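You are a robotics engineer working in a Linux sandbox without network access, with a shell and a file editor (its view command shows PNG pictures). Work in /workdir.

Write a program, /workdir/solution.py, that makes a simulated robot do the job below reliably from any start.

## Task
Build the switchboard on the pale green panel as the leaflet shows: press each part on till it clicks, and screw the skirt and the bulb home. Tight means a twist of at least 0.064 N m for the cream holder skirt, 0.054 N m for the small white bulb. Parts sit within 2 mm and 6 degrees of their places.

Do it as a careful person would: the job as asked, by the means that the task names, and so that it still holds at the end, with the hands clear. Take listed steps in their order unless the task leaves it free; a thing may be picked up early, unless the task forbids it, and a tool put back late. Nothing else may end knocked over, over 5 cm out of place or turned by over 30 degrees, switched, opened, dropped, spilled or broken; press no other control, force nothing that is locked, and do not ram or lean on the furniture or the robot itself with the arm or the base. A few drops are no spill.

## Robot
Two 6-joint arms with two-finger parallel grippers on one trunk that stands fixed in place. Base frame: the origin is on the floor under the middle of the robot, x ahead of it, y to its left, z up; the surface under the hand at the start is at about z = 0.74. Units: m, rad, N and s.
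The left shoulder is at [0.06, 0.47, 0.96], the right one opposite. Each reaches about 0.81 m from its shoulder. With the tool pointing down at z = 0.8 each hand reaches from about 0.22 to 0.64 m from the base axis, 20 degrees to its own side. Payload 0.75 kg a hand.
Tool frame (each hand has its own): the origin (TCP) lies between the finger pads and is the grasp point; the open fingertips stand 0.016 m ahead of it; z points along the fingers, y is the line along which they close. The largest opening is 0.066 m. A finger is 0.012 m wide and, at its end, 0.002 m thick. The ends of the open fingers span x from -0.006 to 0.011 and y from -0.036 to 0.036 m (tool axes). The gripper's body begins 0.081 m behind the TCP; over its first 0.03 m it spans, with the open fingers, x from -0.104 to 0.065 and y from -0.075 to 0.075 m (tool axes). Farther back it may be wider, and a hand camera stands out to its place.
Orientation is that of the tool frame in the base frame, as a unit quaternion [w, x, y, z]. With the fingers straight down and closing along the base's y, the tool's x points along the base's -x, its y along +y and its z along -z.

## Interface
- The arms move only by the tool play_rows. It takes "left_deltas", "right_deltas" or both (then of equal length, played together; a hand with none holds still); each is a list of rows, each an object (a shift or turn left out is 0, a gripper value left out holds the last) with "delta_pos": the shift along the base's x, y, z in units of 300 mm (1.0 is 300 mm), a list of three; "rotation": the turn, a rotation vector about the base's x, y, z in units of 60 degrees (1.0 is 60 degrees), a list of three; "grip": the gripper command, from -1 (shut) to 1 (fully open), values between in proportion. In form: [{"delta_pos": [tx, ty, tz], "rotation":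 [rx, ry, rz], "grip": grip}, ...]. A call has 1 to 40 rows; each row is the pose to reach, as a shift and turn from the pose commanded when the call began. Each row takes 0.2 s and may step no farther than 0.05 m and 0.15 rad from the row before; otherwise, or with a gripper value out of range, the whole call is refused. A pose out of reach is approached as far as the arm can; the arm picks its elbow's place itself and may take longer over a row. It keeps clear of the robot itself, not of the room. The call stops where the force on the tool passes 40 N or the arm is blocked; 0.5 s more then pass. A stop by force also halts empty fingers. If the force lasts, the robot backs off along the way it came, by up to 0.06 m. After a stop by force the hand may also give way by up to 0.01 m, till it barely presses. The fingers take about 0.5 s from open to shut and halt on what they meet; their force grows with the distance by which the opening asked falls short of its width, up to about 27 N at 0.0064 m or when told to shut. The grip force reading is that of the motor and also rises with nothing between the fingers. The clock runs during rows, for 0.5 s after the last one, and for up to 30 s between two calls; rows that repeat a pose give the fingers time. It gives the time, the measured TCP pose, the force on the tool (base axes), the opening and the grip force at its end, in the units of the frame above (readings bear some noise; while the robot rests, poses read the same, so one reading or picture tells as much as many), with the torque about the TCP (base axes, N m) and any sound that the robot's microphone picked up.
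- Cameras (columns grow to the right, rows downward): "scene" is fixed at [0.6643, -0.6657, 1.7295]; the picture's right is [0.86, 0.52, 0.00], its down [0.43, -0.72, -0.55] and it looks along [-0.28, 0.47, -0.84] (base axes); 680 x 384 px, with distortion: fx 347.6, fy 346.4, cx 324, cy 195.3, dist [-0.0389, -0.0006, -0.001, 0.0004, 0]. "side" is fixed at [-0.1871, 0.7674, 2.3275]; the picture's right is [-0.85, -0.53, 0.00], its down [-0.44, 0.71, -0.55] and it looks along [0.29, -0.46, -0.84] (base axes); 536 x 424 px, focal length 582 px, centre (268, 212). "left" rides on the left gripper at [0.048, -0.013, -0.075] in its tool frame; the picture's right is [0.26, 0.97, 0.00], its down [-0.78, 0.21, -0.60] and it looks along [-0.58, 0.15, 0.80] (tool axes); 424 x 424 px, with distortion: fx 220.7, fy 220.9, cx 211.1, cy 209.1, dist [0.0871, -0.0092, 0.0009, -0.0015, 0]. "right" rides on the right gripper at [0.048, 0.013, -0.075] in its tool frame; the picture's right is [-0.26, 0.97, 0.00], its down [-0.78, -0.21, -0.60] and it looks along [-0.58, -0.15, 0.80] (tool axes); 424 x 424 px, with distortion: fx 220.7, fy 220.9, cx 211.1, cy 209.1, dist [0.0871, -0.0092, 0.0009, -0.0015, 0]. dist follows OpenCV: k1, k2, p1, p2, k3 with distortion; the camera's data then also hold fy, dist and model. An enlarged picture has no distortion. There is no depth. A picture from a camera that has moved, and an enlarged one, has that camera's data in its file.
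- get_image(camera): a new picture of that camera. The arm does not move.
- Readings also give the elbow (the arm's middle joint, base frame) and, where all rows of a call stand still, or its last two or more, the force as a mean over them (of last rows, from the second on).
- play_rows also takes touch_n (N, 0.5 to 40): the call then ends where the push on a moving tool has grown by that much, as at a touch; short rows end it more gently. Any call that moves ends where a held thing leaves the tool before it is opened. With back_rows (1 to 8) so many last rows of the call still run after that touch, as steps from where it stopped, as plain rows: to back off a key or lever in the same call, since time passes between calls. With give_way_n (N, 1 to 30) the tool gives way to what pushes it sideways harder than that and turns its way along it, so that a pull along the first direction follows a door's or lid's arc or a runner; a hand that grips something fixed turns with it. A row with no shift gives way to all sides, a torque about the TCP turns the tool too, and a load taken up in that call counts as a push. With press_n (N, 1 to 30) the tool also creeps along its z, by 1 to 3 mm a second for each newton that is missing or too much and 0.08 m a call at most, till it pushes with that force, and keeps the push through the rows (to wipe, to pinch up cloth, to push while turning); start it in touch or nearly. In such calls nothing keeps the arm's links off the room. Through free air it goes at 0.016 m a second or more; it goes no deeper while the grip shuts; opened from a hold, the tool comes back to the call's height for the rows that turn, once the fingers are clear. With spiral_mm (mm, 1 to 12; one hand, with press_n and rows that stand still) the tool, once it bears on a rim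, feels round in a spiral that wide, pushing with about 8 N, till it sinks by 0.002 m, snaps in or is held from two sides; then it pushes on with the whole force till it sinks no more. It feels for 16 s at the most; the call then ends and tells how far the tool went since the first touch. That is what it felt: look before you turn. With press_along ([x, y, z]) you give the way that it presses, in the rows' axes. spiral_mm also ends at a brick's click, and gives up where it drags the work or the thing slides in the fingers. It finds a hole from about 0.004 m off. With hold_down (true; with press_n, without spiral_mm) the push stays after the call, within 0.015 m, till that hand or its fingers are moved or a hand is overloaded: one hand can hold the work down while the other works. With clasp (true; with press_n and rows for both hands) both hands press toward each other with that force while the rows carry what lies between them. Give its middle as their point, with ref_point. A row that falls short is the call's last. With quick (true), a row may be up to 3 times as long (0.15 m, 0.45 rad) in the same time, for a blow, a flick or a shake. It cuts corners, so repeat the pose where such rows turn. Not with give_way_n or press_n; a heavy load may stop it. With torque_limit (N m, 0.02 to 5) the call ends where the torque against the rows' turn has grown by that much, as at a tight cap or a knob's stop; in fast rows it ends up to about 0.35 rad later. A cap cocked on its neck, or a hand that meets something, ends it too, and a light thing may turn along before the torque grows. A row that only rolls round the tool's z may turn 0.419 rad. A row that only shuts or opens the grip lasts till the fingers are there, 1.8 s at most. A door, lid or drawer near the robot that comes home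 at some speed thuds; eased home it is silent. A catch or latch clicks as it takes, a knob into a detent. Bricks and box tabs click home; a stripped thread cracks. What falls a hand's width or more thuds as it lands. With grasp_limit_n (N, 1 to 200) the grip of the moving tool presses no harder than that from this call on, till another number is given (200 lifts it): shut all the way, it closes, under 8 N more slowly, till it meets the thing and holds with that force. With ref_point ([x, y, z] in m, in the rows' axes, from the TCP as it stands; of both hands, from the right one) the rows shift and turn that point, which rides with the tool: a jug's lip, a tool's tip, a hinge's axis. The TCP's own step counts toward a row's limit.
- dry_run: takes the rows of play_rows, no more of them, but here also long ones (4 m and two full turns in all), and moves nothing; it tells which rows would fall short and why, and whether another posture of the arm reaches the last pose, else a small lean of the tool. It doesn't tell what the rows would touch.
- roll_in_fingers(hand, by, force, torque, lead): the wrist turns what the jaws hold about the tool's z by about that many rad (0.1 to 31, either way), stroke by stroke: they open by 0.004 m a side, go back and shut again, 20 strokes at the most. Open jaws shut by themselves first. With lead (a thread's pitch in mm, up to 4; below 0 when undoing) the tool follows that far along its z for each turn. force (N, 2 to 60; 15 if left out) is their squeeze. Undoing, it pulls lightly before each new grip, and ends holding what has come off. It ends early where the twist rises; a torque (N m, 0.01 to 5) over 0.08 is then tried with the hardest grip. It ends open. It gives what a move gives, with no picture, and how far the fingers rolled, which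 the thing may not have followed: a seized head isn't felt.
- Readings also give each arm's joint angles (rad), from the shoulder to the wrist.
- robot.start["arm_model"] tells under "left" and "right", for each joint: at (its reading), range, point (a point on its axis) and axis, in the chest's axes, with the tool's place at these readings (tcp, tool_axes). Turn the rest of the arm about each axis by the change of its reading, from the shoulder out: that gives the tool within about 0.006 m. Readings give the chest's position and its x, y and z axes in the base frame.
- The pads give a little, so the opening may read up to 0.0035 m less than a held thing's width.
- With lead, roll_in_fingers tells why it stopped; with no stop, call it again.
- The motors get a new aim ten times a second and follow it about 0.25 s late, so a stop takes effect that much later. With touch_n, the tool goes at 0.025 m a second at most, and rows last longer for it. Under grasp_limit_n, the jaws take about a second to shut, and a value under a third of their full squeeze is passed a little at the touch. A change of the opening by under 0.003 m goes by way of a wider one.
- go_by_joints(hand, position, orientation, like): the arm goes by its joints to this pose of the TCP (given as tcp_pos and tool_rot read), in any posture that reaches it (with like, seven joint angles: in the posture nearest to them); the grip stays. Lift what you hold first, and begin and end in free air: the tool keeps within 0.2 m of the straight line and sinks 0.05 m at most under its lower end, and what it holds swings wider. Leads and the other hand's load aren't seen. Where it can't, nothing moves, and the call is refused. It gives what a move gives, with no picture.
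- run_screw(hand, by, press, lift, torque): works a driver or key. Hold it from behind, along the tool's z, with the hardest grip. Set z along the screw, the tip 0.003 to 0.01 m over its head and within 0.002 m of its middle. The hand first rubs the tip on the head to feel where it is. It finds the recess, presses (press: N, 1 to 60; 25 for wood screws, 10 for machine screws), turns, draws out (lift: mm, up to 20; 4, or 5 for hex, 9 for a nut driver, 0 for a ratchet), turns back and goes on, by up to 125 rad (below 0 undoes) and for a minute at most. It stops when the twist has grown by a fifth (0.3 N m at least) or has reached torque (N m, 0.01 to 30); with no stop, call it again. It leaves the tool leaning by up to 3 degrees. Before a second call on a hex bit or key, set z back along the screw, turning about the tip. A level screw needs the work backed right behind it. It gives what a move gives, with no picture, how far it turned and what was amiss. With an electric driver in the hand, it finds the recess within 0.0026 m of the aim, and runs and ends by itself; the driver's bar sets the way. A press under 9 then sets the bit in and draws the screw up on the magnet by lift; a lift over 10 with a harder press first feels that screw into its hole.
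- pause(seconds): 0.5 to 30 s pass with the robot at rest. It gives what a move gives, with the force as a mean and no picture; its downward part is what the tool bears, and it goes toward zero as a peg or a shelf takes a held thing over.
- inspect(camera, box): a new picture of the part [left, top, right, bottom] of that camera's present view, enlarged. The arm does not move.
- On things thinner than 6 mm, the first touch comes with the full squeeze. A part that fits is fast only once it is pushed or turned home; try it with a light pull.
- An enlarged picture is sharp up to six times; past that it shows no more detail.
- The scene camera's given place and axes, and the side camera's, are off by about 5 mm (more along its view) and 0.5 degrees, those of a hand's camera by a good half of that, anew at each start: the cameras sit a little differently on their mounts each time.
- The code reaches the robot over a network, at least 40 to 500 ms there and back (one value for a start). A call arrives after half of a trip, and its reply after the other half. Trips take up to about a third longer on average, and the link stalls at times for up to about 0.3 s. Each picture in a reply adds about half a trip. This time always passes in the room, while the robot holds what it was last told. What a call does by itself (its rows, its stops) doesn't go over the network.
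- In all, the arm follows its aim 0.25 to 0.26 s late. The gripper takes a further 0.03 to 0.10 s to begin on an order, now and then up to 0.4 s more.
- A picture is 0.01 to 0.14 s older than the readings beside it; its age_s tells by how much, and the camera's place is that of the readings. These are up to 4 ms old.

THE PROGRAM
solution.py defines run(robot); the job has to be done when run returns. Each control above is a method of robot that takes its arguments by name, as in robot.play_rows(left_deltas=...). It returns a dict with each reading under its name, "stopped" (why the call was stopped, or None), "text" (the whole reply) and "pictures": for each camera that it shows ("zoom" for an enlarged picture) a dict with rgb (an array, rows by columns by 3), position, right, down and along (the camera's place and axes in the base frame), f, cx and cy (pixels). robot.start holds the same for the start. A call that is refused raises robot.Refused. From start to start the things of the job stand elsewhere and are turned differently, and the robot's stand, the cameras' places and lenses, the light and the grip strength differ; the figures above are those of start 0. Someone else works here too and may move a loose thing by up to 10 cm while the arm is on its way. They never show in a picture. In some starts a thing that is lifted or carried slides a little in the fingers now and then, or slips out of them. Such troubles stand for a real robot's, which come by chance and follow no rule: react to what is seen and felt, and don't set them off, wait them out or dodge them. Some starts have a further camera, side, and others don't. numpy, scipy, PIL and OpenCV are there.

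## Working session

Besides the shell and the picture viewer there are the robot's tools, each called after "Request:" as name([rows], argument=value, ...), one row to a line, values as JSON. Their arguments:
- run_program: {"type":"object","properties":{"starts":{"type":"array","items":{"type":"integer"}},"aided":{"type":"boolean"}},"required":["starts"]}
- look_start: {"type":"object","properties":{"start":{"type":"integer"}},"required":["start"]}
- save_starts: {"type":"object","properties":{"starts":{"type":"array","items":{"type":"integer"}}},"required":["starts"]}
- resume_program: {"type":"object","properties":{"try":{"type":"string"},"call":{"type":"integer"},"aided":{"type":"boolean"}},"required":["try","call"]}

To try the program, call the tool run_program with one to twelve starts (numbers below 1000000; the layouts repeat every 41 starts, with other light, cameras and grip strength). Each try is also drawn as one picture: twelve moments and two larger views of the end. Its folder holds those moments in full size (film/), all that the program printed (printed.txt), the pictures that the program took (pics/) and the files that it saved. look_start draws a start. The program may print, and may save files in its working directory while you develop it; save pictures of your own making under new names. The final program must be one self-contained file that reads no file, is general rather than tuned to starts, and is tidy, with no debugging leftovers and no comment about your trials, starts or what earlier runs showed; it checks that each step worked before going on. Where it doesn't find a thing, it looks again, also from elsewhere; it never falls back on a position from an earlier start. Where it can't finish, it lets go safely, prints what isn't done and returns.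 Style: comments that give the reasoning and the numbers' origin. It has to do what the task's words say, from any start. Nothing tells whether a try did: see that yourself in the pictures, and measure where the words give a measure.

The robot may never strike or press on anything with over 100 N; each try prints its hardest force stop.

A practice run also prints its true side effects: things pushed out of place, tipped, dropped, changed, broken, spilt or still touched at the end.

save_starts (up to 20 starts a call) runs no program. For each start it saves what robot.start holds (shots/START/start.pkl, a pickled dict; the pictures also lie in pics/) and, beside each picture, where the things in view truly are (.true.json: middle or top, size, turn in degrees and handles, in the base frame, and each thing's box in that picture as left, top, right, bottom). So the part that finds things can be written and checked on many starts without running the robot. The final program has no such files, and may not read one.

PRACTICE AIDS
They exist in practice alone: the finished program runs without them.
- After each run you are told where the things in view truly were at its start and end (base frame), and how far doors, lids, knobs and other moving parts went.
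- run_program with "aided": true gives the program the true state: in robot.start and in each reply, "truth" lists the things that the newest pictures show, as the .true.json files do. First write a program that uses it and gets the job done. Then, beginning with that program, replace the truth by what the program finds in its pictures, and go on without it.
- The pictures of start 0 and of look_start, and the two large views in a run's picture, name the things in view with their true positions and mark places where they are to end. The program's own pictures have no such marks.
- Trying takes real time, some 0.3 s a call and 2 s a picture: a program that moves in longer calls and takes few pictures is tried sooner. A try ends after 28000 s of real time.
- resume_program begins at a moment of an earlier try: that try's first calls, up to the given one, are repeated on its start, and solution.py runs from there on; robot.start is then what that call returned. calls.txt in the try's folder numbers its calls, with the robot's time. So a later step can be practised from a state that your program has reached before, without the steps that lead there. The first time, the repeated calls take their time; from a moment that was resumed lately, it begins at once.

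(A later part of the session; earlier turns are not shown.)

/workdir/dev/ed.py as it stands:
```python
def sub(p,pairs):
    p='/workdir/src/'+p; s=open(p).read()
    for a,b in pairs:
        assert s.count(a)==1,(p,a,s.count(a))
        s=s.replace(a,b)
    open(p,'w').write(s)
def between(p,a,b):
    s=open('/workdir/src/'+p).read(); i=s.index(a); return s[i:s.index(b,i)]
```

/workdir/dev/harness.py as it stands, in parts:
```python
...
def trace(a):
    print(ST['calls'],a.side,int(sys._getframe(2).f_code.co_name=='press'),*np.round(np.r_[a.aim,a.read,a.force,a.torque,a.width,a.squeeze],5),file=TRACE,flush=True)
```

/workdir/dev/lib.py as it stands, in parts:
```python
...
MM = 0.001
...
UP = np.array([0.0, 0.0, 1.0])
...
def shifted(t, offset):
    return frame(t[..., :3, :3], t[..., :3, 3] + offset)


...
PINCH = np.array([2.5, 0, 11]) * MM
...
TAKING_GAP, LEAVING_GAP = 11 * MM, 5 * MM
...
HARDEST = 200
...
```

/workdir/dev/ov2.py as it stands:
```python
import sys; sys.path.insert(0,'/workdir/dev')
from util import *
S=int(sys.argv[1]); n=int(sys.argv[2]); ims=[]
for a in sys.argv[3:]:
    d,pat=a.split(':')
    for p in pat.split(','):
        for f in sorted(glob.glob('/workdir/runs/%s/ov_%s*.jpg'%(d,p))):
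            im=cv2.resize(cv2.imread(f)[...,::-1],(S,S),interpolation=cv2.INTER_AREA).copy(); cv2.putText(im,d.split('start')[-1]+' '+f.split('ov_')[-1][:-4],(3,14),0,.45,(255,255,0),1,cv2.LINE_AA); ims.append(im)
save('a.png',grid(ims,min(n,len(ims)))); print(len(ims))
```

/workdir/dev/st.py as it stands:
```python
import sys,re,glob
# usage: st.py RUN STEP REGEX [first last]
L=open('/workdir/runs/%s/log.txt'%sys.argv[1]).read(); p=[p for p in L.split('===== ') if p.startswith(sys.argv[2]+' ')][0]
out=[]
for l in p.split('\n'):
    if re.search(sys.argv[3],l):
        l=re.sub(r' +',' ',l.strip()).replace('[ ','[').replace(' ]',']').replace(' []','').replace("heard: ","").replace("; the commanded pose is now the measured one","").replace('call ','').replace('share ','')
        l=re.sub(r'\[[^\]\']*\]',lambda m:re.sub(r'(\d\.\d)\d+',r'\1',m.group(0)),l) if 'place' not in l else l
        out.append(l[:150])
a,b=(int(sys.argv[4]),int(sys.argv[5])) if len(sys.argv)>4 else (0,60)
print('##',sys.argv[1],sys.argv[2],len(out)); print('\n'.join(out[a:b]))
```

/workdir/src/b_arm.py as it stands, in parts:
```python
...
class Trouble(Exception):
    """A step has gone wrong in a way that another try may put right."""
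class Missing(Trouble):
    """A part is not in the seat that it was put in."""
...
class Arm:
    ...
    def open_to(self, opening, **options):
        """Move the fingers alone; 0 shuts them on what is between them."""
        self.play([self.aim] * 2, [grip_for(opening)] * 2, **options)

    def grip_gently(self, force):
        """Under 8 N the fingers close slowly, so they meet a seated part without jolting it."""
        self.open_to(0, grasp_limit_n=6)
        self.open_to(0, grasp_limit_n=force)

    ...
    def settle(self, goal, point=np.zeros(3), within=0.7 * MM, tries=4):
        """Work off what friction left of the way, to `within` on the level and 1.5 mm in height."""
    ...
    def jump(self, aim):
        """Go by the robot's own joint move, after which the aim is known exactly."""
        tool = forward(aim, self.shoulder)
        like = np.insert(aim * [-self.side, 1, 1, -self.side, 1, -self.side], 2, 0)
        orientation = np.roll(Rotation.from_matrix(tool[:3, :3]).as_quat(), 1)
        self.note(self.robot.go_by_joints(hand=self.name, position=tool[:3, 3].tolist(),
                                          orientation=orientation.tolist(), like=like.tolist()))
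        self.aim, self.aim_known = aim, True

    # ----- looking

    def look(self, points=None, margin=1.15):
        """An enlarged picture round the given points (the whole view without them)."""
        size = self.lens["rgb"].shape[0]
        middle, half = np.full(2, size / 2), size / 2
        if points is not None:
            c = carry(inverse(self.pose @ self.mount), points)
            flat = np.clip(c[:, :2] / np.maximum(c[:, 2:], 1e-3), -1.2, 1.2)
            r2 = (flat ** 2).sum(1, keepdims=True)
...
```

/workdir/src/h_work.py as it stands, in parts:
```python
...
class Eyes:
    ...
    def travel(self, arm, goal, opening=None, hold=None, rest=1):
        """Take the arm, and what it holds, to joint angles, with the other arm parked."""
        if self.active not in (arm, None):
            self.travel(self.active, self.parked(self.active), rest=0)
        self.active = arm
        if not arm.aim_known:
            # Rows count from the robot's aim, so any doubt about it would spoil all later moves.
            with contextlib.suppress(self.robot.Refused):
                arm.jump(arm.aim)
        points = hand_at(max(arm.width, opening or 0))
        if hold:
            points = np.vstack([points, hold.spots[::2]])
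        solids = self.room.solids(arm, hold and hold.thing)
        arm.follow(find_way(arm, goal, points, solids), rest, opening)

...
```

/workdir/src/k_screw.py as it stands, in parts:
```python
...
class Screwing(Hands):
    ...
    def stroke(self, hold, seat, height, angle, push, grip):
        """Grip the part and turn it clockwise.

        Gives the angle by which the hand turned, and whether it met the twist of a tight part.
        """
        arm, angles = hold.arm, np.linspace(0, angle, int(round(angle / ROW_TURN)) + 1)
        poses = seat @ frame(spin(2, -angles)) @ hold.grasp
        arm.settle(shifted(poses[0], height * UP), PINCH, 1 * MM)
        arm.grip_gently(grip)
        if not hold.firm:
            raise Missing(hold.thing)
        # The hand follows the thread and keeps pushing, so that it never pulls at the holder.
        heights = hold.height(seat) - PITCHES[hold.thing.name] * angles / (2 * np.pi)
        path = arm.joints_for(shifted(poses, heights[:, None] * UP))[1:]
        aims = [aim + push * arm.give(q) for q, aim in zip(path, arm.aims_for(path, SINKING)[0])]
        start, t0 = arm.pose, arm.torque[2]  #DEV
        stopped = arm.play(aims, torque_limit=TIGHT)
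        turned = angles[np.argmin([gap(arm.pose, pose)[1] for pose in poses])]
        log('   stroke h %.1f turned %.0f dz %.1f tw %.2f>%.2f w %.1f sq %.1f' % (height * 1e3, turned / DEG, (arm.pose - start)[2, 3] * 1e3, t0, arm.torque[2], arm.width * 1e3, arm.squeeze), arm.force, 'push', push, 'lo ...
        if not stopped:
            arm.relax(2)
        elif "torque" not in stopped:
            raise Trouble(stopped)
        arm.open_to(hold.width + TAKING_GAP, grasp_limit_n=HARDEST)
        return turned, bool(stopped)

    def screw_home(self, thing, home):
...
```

```bash
cd /workdir && python3 dev/st.py 026_start8 16 '.' | cut -c1-150 | sed -n '62,76p'; python3 - <<'E'
import numpy as np
np.set_printoptions(precision=1,suppress=True,linewidth=200)
T=np.loadtxt('/workdir/runs/026_start8/trace.txt')
for r in T[((T[:,0]>279)&(T[:,0]<293))|((T[:,0]>305)&(T[:,0]<322))]: print(int(r[0]),np.degrees(r[9:15]),r[15:18],'w %.1f sq %.1f'%(r[-2]*1e3,r[-1]))
E
python3 dev/ov2.py 380 4 026_start8:053,055,058,060,061,062,063
```

```text
280 [ 29.7  50.8  62.4  24.6  55.1 -74.6] [8.5 3.5 0.6] w 43.6 sq 18.4
281 [ 43.9  55.1  54.1 -21.6  64.2  77. ] [10.1 11.4  2.3] w 43.5 sq 18.0
282 [ 43.9  55.1  54.9 -21.5  63.1  76.7] [12.4 12.9 -1.7] w 55.4 sq 0.1
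283 [ 29.6  50.9  64.   24.6  53.7 -75.5] [-20.3 -11.1   2.6] w 55.6 sq 0.4
285 [ 29.6  49.6  65.   25.1  52.7 -76.5] [18.9 10.3 -7.3] w 55.6 sq 0.0
286 [ 29.7  50.   65.1  25.5  51.9 -76.9] [5.4 1.9 4.9] w 55.6 sq 0.1
287 [ 29.7  49.9  65.9  25.5  51.3 -77.3] [13.9  7.8 -3.2] w 55.6 sq 0.0
288 [ 29.7  49.9  65.9  25.5  51.3 -77.3] [ 5.8  4.5 -4.2] w 55.6 sq 0.2
289 [ 29.5  49.9  65.9  26.   51.3 -77.7] [14.5  7.5  0. ] w 52.8 sq 4.3
290 [ 29.5  49.9  66.   26.   51.3 -77.7] [ 3.8  0.8 -0.3] w 52.0 sq 17.7
291 [ 29.3  49.8  66.9  26.9  50.  -78.9] [18.6 11.2  1.7] w 52.0 sq 17.7
292 [ 29.4  49.7  67.1  26.4  49.8 -79. ] [10.3  5.6 -1.5] w 65.0 sq 0.1
306 [ 29.9  51.1  61.9  23.9  55.6 -74.3] [4.9 3.8 4.4] w 55.3 sq 0.0
307 [ 29.9  51.1  61.9  23.9  55.7 -74.1] [-12.7  -6.4   3.6] w 44.6 sq 4.6
308 [ 29.8  51.1  62.   24.1  55.6 -74.3] [-2.7 -0.6  4.4] w 44.1 sq 9.0
309 [ 32.8  45.1  73.2  15.7  42.  -42.7] [-19.3 -12.    1. ] w 43.3 sq 8.7
310 [ 32.8  45.1  72.8  16.1  42.4 -43.5] [-16.2  -8.9   2.3] w 54.5 sq 0.0
311 [ 29.8  52.6  60.9  24.   56.2 -74.4] [-21.2 -11.2   3.5] w 54.5 sq 0.1
313 [ 29.5  52.6  60.7  24.2  56.8 -74.6] [22.1 12.6 -7.8] w 54.5 sq 0.1
314 [ 29.6  52.5  60.8  24.2  56.7 -74.5] [ 2.6  0.1 -7.2] w 54.5 sq 0.5
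315 [ 29.6  52.4  60.7  24.1  56.9 -74.4] [ 3.   0.8 -6.3] w 54.5 sq 0.1
316 [ 29.6  52.4  60.7  24.1  56.9 -74.4] [ 4.1  2.3 -6.8] w 54.5 sq 0.0
317 [ 29.5  52.3  60.7  24.3  57.  -74.7] [-3.8 -2.1 -0.6] w 52.5 sq 6.2
318 [ 29.5  52.3  60.6  24.2  57.2 -74.6] [-3.1 -1.3 -0.2] w 52.4 sq 9.6
319 [ 29.4  52.3  59.8  24.1  58.1 -75.1] [-21.8 -12.3   2.2] w 45.4 sq 4.9
320 [ 29.5  52.3  59.7  24.   58.1 -75.2] [-13.8  -7.5   4.3] w 58.4 sq 0.0
321 [ 29.5  50.   57.2  22.7  63.5 -73.7] [-1.8 -1.2 -8.8] w 58.4 sq 0.2
7
```

View /workdir/view/a.png

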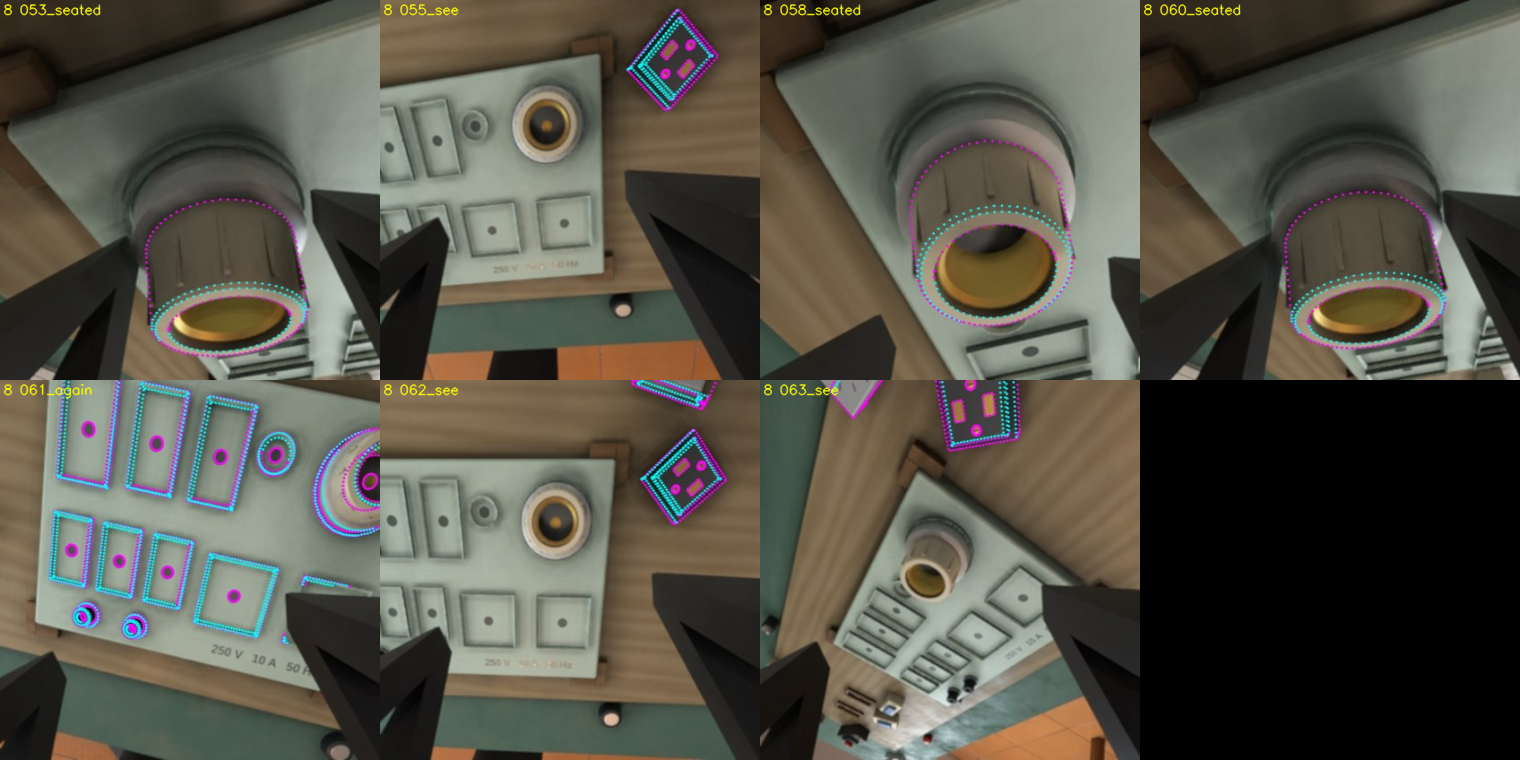

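```bash
cd /workdir && python3 - <<'E'
exec(open('/workdir/dev/ed.py').read())
sub('b_arm.py',[('''    # ----- looking
''','''    def regain_aim(self):
        """Rows count from the robot's aim, so any doubt about it would spoil all later moves."""
        if not self.aim_known:
            with contextlib.suppress(self.robot.Refused):
                self.jump(self.aim)

    # ----- looking
''')])
sub('h_work.py',[('''        if not arm.aim_known:
            # Rows count from the robot's aim, so any doubt about it would spoil all later moves.
            with contextlib.suppress(self.robot.Refused):
                arm.jump(arm.aim)
''','''        arm.regain_aim()
''')])
sub('k_screw.py',[('''        arm.settle(shifted(poses[0], height * UP), PINCH, 1 * MM)
        arm.grip_gently(grip)
        if not hold.firm:
            raise Missing(hold.thing)
''','''        left = arm.settle(shifted(poses[0], height * UP), PINCH, 1 * MM)
        arm.grip_gently(grip)
        if left > 5 * MM or arm.width > hold.width + 2.5 * MM:
            raise Trouble(f"the fingers have missed their place on the {hold.thing.name}")
        if not hold.firm:
            raise Missing(hold.thing)
'''),
('''        arm.open_to(hold.width + TAKING_GAP, grasp_limit_n=HARDEST)
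''','''        arm.open_to(hold.width + TAKING_GAP, grasp_limit_n=HARDEST)
        arm.regain_aim()
''')])
E
grep -n "EARLY\|TROUBLE\|_see \|plan\|place\|survey" runs/026_start25/log.txt | head -30 | cut -c1-260; cat src/e_room.py
```

```text
3:    001_survey regulator 0 q0.55 (596 -288); holder 0 q0.62 (365 -236); outlet base 0 q0.54 (583 -214); white base 0 q0.65 (609 135); skirt 0 q0.55 (473 -212); cover 0 q0.50 (403 -320); bulb 65 q0.57 (648 18); breaker 0 q0.61 (581 317); white carrier 0 q0.72
4:EARLY [647.61  17.72 767.1 ]
5:    002_see bulb 66 q0.55 (647 19)
7:  TROUBLE Stuck no grasp takes the bulb clear_spot>pick_up>taking>taking
8:    004_see bush 0 q0.78 (560 -14)
10:  plan right total 10.9  pinch [ 2.38  0.   14.  ] lean 30 in part 30 w 14 open 25
15:  place: direct inf via 10.4 (10.0) drop 0 [ 0.48 -0.32  0.75] up 1.0
18:    009_see bulb 65 q0.65 (647 20)
20:  TROUBLE Stuck no grasp takes the bulb clear_spot>pick_up>taking>taking
21:    011_see white base 0 q0.82 (609 135)
23:  plan left total 5.1  pinch [ 0.  0. 17.] lean 23 in part 23 w 54 open 65
28:  place: direct inf via 7.7 (7.5) drop 0 [0.47 0.41 0.75] up 1.0
31:    016_see bulb 65 q0.50 (647 17)
33:  TROUBLE Stuck no grasp takes the bulb clear_spot>pick_up>taking>taking
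34:    018_see knob 28 q0.69 (621 -128)
36:  plan right total 10.0  pinch [ 0.  0. 12.] lean 26 in part 52 w 25 open 36
41:  place: direct inf via 8.9 (7.0) drop 0 [ 0.52 -0.38  0.75] up 1.0
44:    023_see bulb 65 q0.46 (647 19)
46:  TROUBLE Stuck no grasp takes the bulb clear_spot>pick_up>taking>taking
47:    025_see bulb 65 q0.54 (647 20)
49:  TROUBLE Stuck no grasp takes the bulb clear_spot>pick_up>taking>taking
50:    027_see bulb 66 q0.47 (647 19)
52:  TROUBLE Stuck no grasp takes the bulb clear_spot>pick_up>taking>taking
55:    029_see bush 0 q0.85 (283 206)
57:  plan left total 0.6  pinch [ 0.  0. 14.] lean 0 in part 0 w 14 open 25
77:  TROUBLE Trouble the bush does not go into its seat fetch>press_on
97:    044_see bush 0 q0.85 (483 -323)
99:  plan right total 2.1  pinch [ 0.  0. 14.] lean 15 in part 15 w 14 open 25
121:    054_see holder 0 q0.77 (365 -235)
123:  plan right total 0.6  pinch [ 0.   0.  22.5] lean 8 in part 8 w 31 open 42
# ---------------------------------------------------------------------------------------------
# Clearances
# ---------------------------------------------------------------------------------------------

def box_points(low, high, spacing):
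    """Points on the faces of a box."""
    axes = [np.linspace(a, b, int(np.ceil((b - a) / spacing)) + 1) for a, b in zip(low, high)]
    points = np.stack(np.meshgrid(*axes, indexing="ij"), -1).reshape(-1, 3)
    return points[((points == low) | (points == high)).any(1)]


def finger_points():
    points = []
    for z in (16, 13, 10, 7, 4, 0, -4, -8, -13, -18, -24, -30, -37, -45, -53, -64):
        left, right, inner, outer = finger_section(z)
        for x in np.linspace(left, right, 3 if z > -10 else 5):
            points += [(x, inner, z), (x, outer, z)]
    return np.array(points) * MM


FINGER = finger_points()
# Rail, motor, the camera housings on either side, and the wrist (tool frame, mm).
HAND_BODY = np.vstack([box_points(low, high, 16) for low, high in (
    ((-22, -75, -100), (22, 75, -77)), ((-39, -25, -135), (29, 25, -85)),
    ((-105, -23, -135), (-58, 23, -91)), ((36, -25, -94), (61, 25, -70)),
    ((-40, -40, -200), (40, 40, -168)))]) * MM


def fingers_at(opening):
    one = FINGER + [0, opening / 2, 0]
    return np.vstack([one, one * [1, -1, 1]])


def hand_at(opening):
    return np.vstack([fingers_at(opening), HAND_BODY])


def clearance(poses, points, solids, enough=0.03):
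    """For each pose, the least distance of the points that it carries from the solids."""
    poses = np.asarray(poses).reshape(-1, 4, 4)
    least = np.full(len(poses), float(enough))
    if not len(poses):
        return least
    # Points are taken in small bunches, and only bunches near a solid are looked at closely.
    _, bunch = np.unique(np.floor(points / 0.045), axis=0, return_inverse=True)
    members = [points[bunch.ravel() == k] for k in range(bunch.max() + 1)]
    middles = np.array([m.mean(0) for m in members])
    radii = np.array([np.linalg.norm(m - c, axis=1).max() for m, c in zip(members, middles)])
    placed = carry(poses, middles)
    for solid in solids:
        near = solid.distance(placed) - radii < least[:, None]
        for k in np.flatnonzero(near.any(0)):
            which = np.flatnonzero(near[:, k])
            closest = solid.distance(carry(poses[which], members[k])).min(1)
            least[which] = np.minimum(least[which], closest)
    return least


def aimed_poses(arm, target, distances, rng, count=2500, widest=55 * DEG):
    """Joint angles from which the hand's camera sees the target just beyond the fingertips.

    Also gives the tool poses and the lines of sight.
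    """
    azimuth, slant = rng.uniform(-np.pi, np.pi, count), widest * rng.uniform(0, 1, count)
    sight_turn = spin(2, azimuth) @ spin(1, -slant) @ spin(2, rng.uniform(-np.pi, np.pi, count))
    # This line of sight, 12 degrees from the fingers' own direction, is free of them.
    rotation = sight_turn @ DOWNWARD @ spin(1, 12 * DEG)
    sight = -sight_turn[..., 2]
    eye = target - sight * rng.uniform(*distances, (count, 1))
    tools = frame(rotation, eye - rotation @ arm.mount[:3, 3])
    q = arm.joints_for(tools)
    good = (arm.room(q) > 0.02) & (np.abs(q[:, 3]) < 1.4)
    return q[good], tools[good], sight[good]


# What stands fixed round the panel: corners in its frame (mm), from pictures laid on that frame.
FIXTURES = {"table": ((-900, -1200, -200), (900, 1200, -23)),
            "board": ((-95, -524, -40), (195, 316, -14)),
            "corner blocks": ((-72, -243, -30), (131, 36, -1)),
            "panel": ((-62, -233, -30), (121, 26, 0)),
            "rims": ((-55, -223, 0), (111, 15, 4.2)),
            "nest 1": ((16, 141, -20), (69, 167, -8)),
            "nest 2": ((16, 208, -20), (69, 234, -8)),
            "cup": ((123, -409, -20), (161, -371, 4.5))}
TABLE_CORNERS = np.array([(-172, -700), (420, 495)]) * MM
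# The robot's stand and the arms' feet, grown by the room that the robot itself keeps from them.
STAND = [Solid(np.eye(4), (-0.4, -0.8, 0), (0.19, 0.8, 0.835)),
         Solid(np.eye(4), (-0.09, 0.32, 0), (0.21, 0.62, 0.86), True),
         Solid(np.eye(4), (-0.09, -0.62, 0), (0.21, -0.32, 0.86), True)]
# The leaflet is an A3 sheet that leans back by 30 degrees behind the board, turned a little.
LEAFLET = Shape(sweep(["white", (0, 0, 0), (0.6, 210, 0), (0.6, 210, 297), (0, 0, 297)]))
# What it hides, with 3 mm to spare and with the prop behind it.
LEAFLET_BLOCK = loft([[(back, 214, z), (-3, 214, z), (-3, -214, z), (back, -214, z)]
                      for back, z in ((0, -4), (150, 85), (2, 301))]).reshape(-1, 4, 3)


def leaflet_pose(panel, yaw=0.0, aside=0.0):
    return panel @ frame(spin(2, yaw) @ spin(1, 30 * DEG), (0.247, aside - 0.1, -0.019))


class Thing:
    """A part that has been seen."""

    def __init__(self, name, kind, pose, quality=1.0):
        self.name, self.kind, self.pose, self.quality = name, kind, pose, quality
        self.examined = self.seated = self.clicked = self.tight = False

    @property
    def middle(self):
        return carry(self.pose, self.kind.shape.middle[None])[0]

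    @property
    def corners(self):
        return carry(self.pose, self.kind.shape.corners)


class Room:
    """All that is known to stand on the table."""

    def __init__(self, panel):
        self.panel, self.things = panel, []
        # Until it has been measured, the leaflet may be this much nearer or farther to a side.
        self.leaflet, self.leaflet_doubt = leaflet_pose(panel), np.array([25, 45, 0]) * MM
        # Until the parts have been found, the room up to the top of a standing bulb is taboo.
        self.unseen = [Solid(np.eye(4), (0, -1, 0), (1, 1, BOARD_Z + 85 * MM))]

    def fixtures(self):
        return {name: Solid(self.panel, np.array(low) * MM, np.array(high) * MM, name == "cup")
                for name, (low, high) in FIXTURES.items()}

    def loose(self):
        return [thing for thing in self.things if not thing.seated]

    def is_covered(self, thing):
        """Whether another part sits on this one."""
        offsets = [(other.pose - thing.pose)[:3, 3] for other in self.things if other.seated]
        return any(np.hypot(x, y) < 5 * MM < z for x, y, z in offsets)

    def move_panel(self, motion, point, share=1.0):
        """Shift the panel and what sits on it, on the level, by a share of a motion seen at a point."""
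        rotation = spin(2, share * turn_vector(motion[:3, :3])[2])
        shift = share * (carry(motion, point[None])[0] - point) * [1, 1, 0]
        level = frame(rotation, point + shift - rotation @ point)
        for thing in self.things:
            if thing.seated:
                thing.pose = level @ thing.pose
        self.panel = level @ self.panel

    def solids(self, arm, without=None):
        """What this arm has to keep clear of, the other arm's parking place included."""
        ys = sorted(-arm.side * np.array([0.4, 0.8]))
        return (list(self.fixtures().values()) + STAND + self.unseen
                + [Solid(np.eye(4), (-0.1, ys[0], 0.93), (0.44, ys[1], 1.5)),
                   Solid(self.leaflet, (-0.001, -0.212, -0.01) - self.leaflet_doubt,
                         (0.1, 0.212, 0.3) + self.leaflet_doubt)]
                + [s for t in self.things if t is not without for s in t.kind.solids(t.pose)])

    def floor(self, points):
        """The height of what bears a part above each of the points."""
        local = (points - self.panel[:3, 3]) @ self.panel[:3, :3] / MM
        heights = np.full(points.shape[:-1], -np.inf)
        for name, (low, high) in FIXTURES.items():
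            over = ((local[..., :2] > low[:2]) & (local[..., :2] < high[:2])).all(-1)
            if name in ("table", "board", "panel"):
                heights = np.where(over, np.maximum(heights, high[2]), heights)
        return self.panel[2, 3] + heights * MM

    def screens(self, without=None):
        """The faces of the leaflet and of the seated parts, which hide what is behind them."""
        return np.vstack([carry_faces(self.leaflet, LEAFLET_BLOCK)]
                         + [carry_faces(t.pose, t.kind.shape.faces) for t in self.things
                            if t.seated and t is not without])
```

```bash
cd /workdir && wc -l src/*.py && ls dev runs | head -120
```

```text
   125 src/a_geometry.py
   312 src/b_arm.py
   100 src/c_panel.py
   158 src/d_shapes.py
   109 src/d_table.py
   172 src/e_room.py
   229 src/f_find.py
    90 src/f_fit.py
   300 src/g_plan.py
   192 src/h_work.py
   171 src/i_sight.py
   254 src/j_hands.py
   109 src/k_screw.py
   214 src/l_job.py
  2535 total
dev:
__pycache__
ba0.pkl
ba0.py
cfg.py
col0.py
det0.py
dims.py
ed.py
ev.py
ev2.py
feas0.py
fine0.py
fine1.py
fine2.py
fine3.py
fit0.py
fit1.py
fit2.pkl
fit2.py
fit3.py
fit4.py
fit5.py
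fit6.py
gr.py
grip0.py
harness.py
kin0.py
lag0.py
leaf0.py
leaf1.py
lg.py
lib.py
m_cal.py
m_data.py
m_fine.py
m_fine2.py
m_ins.py
m_job.py
m_latch.py
m_latch2.py
m_probe.py
m_pull.py
m_screw.py
m_screw2.py
m_stiff.py
m_survey.py
mosaic.py
ov.py
ov2.py
panels.npy
panels.py
pops.py
shapes0.py
show9.py
sim.py
sk.py
sm.py
st.py
util.py
why.py

runs:
003_start0
004_start0
005_start0
006_start0
007_start0
008_start0
009_start0
009_start20
009_start36
010_start0
011_start0
012_start0
013_start0
014_start0
015_start0
016_start0
017_start12
017_start16
017_start3
017_start6
018_start12
018_start6
019_start12
019_start3
019_start6
020_start12
020_start16
020_start3
020_start6
021_start2
021_start20
021_start3
021_start36
021_start6
022_start13
022_start17
022_start2
022_start21
022_start25
022_start3
022_start36
022_start8
023_start0
023_start1
023_start10
023_start11
023_start14
023_start15
023_start4
023_start5
023_start7
023_start9
024_start12
024_start13
024_start16
024_start17
024_start18
```

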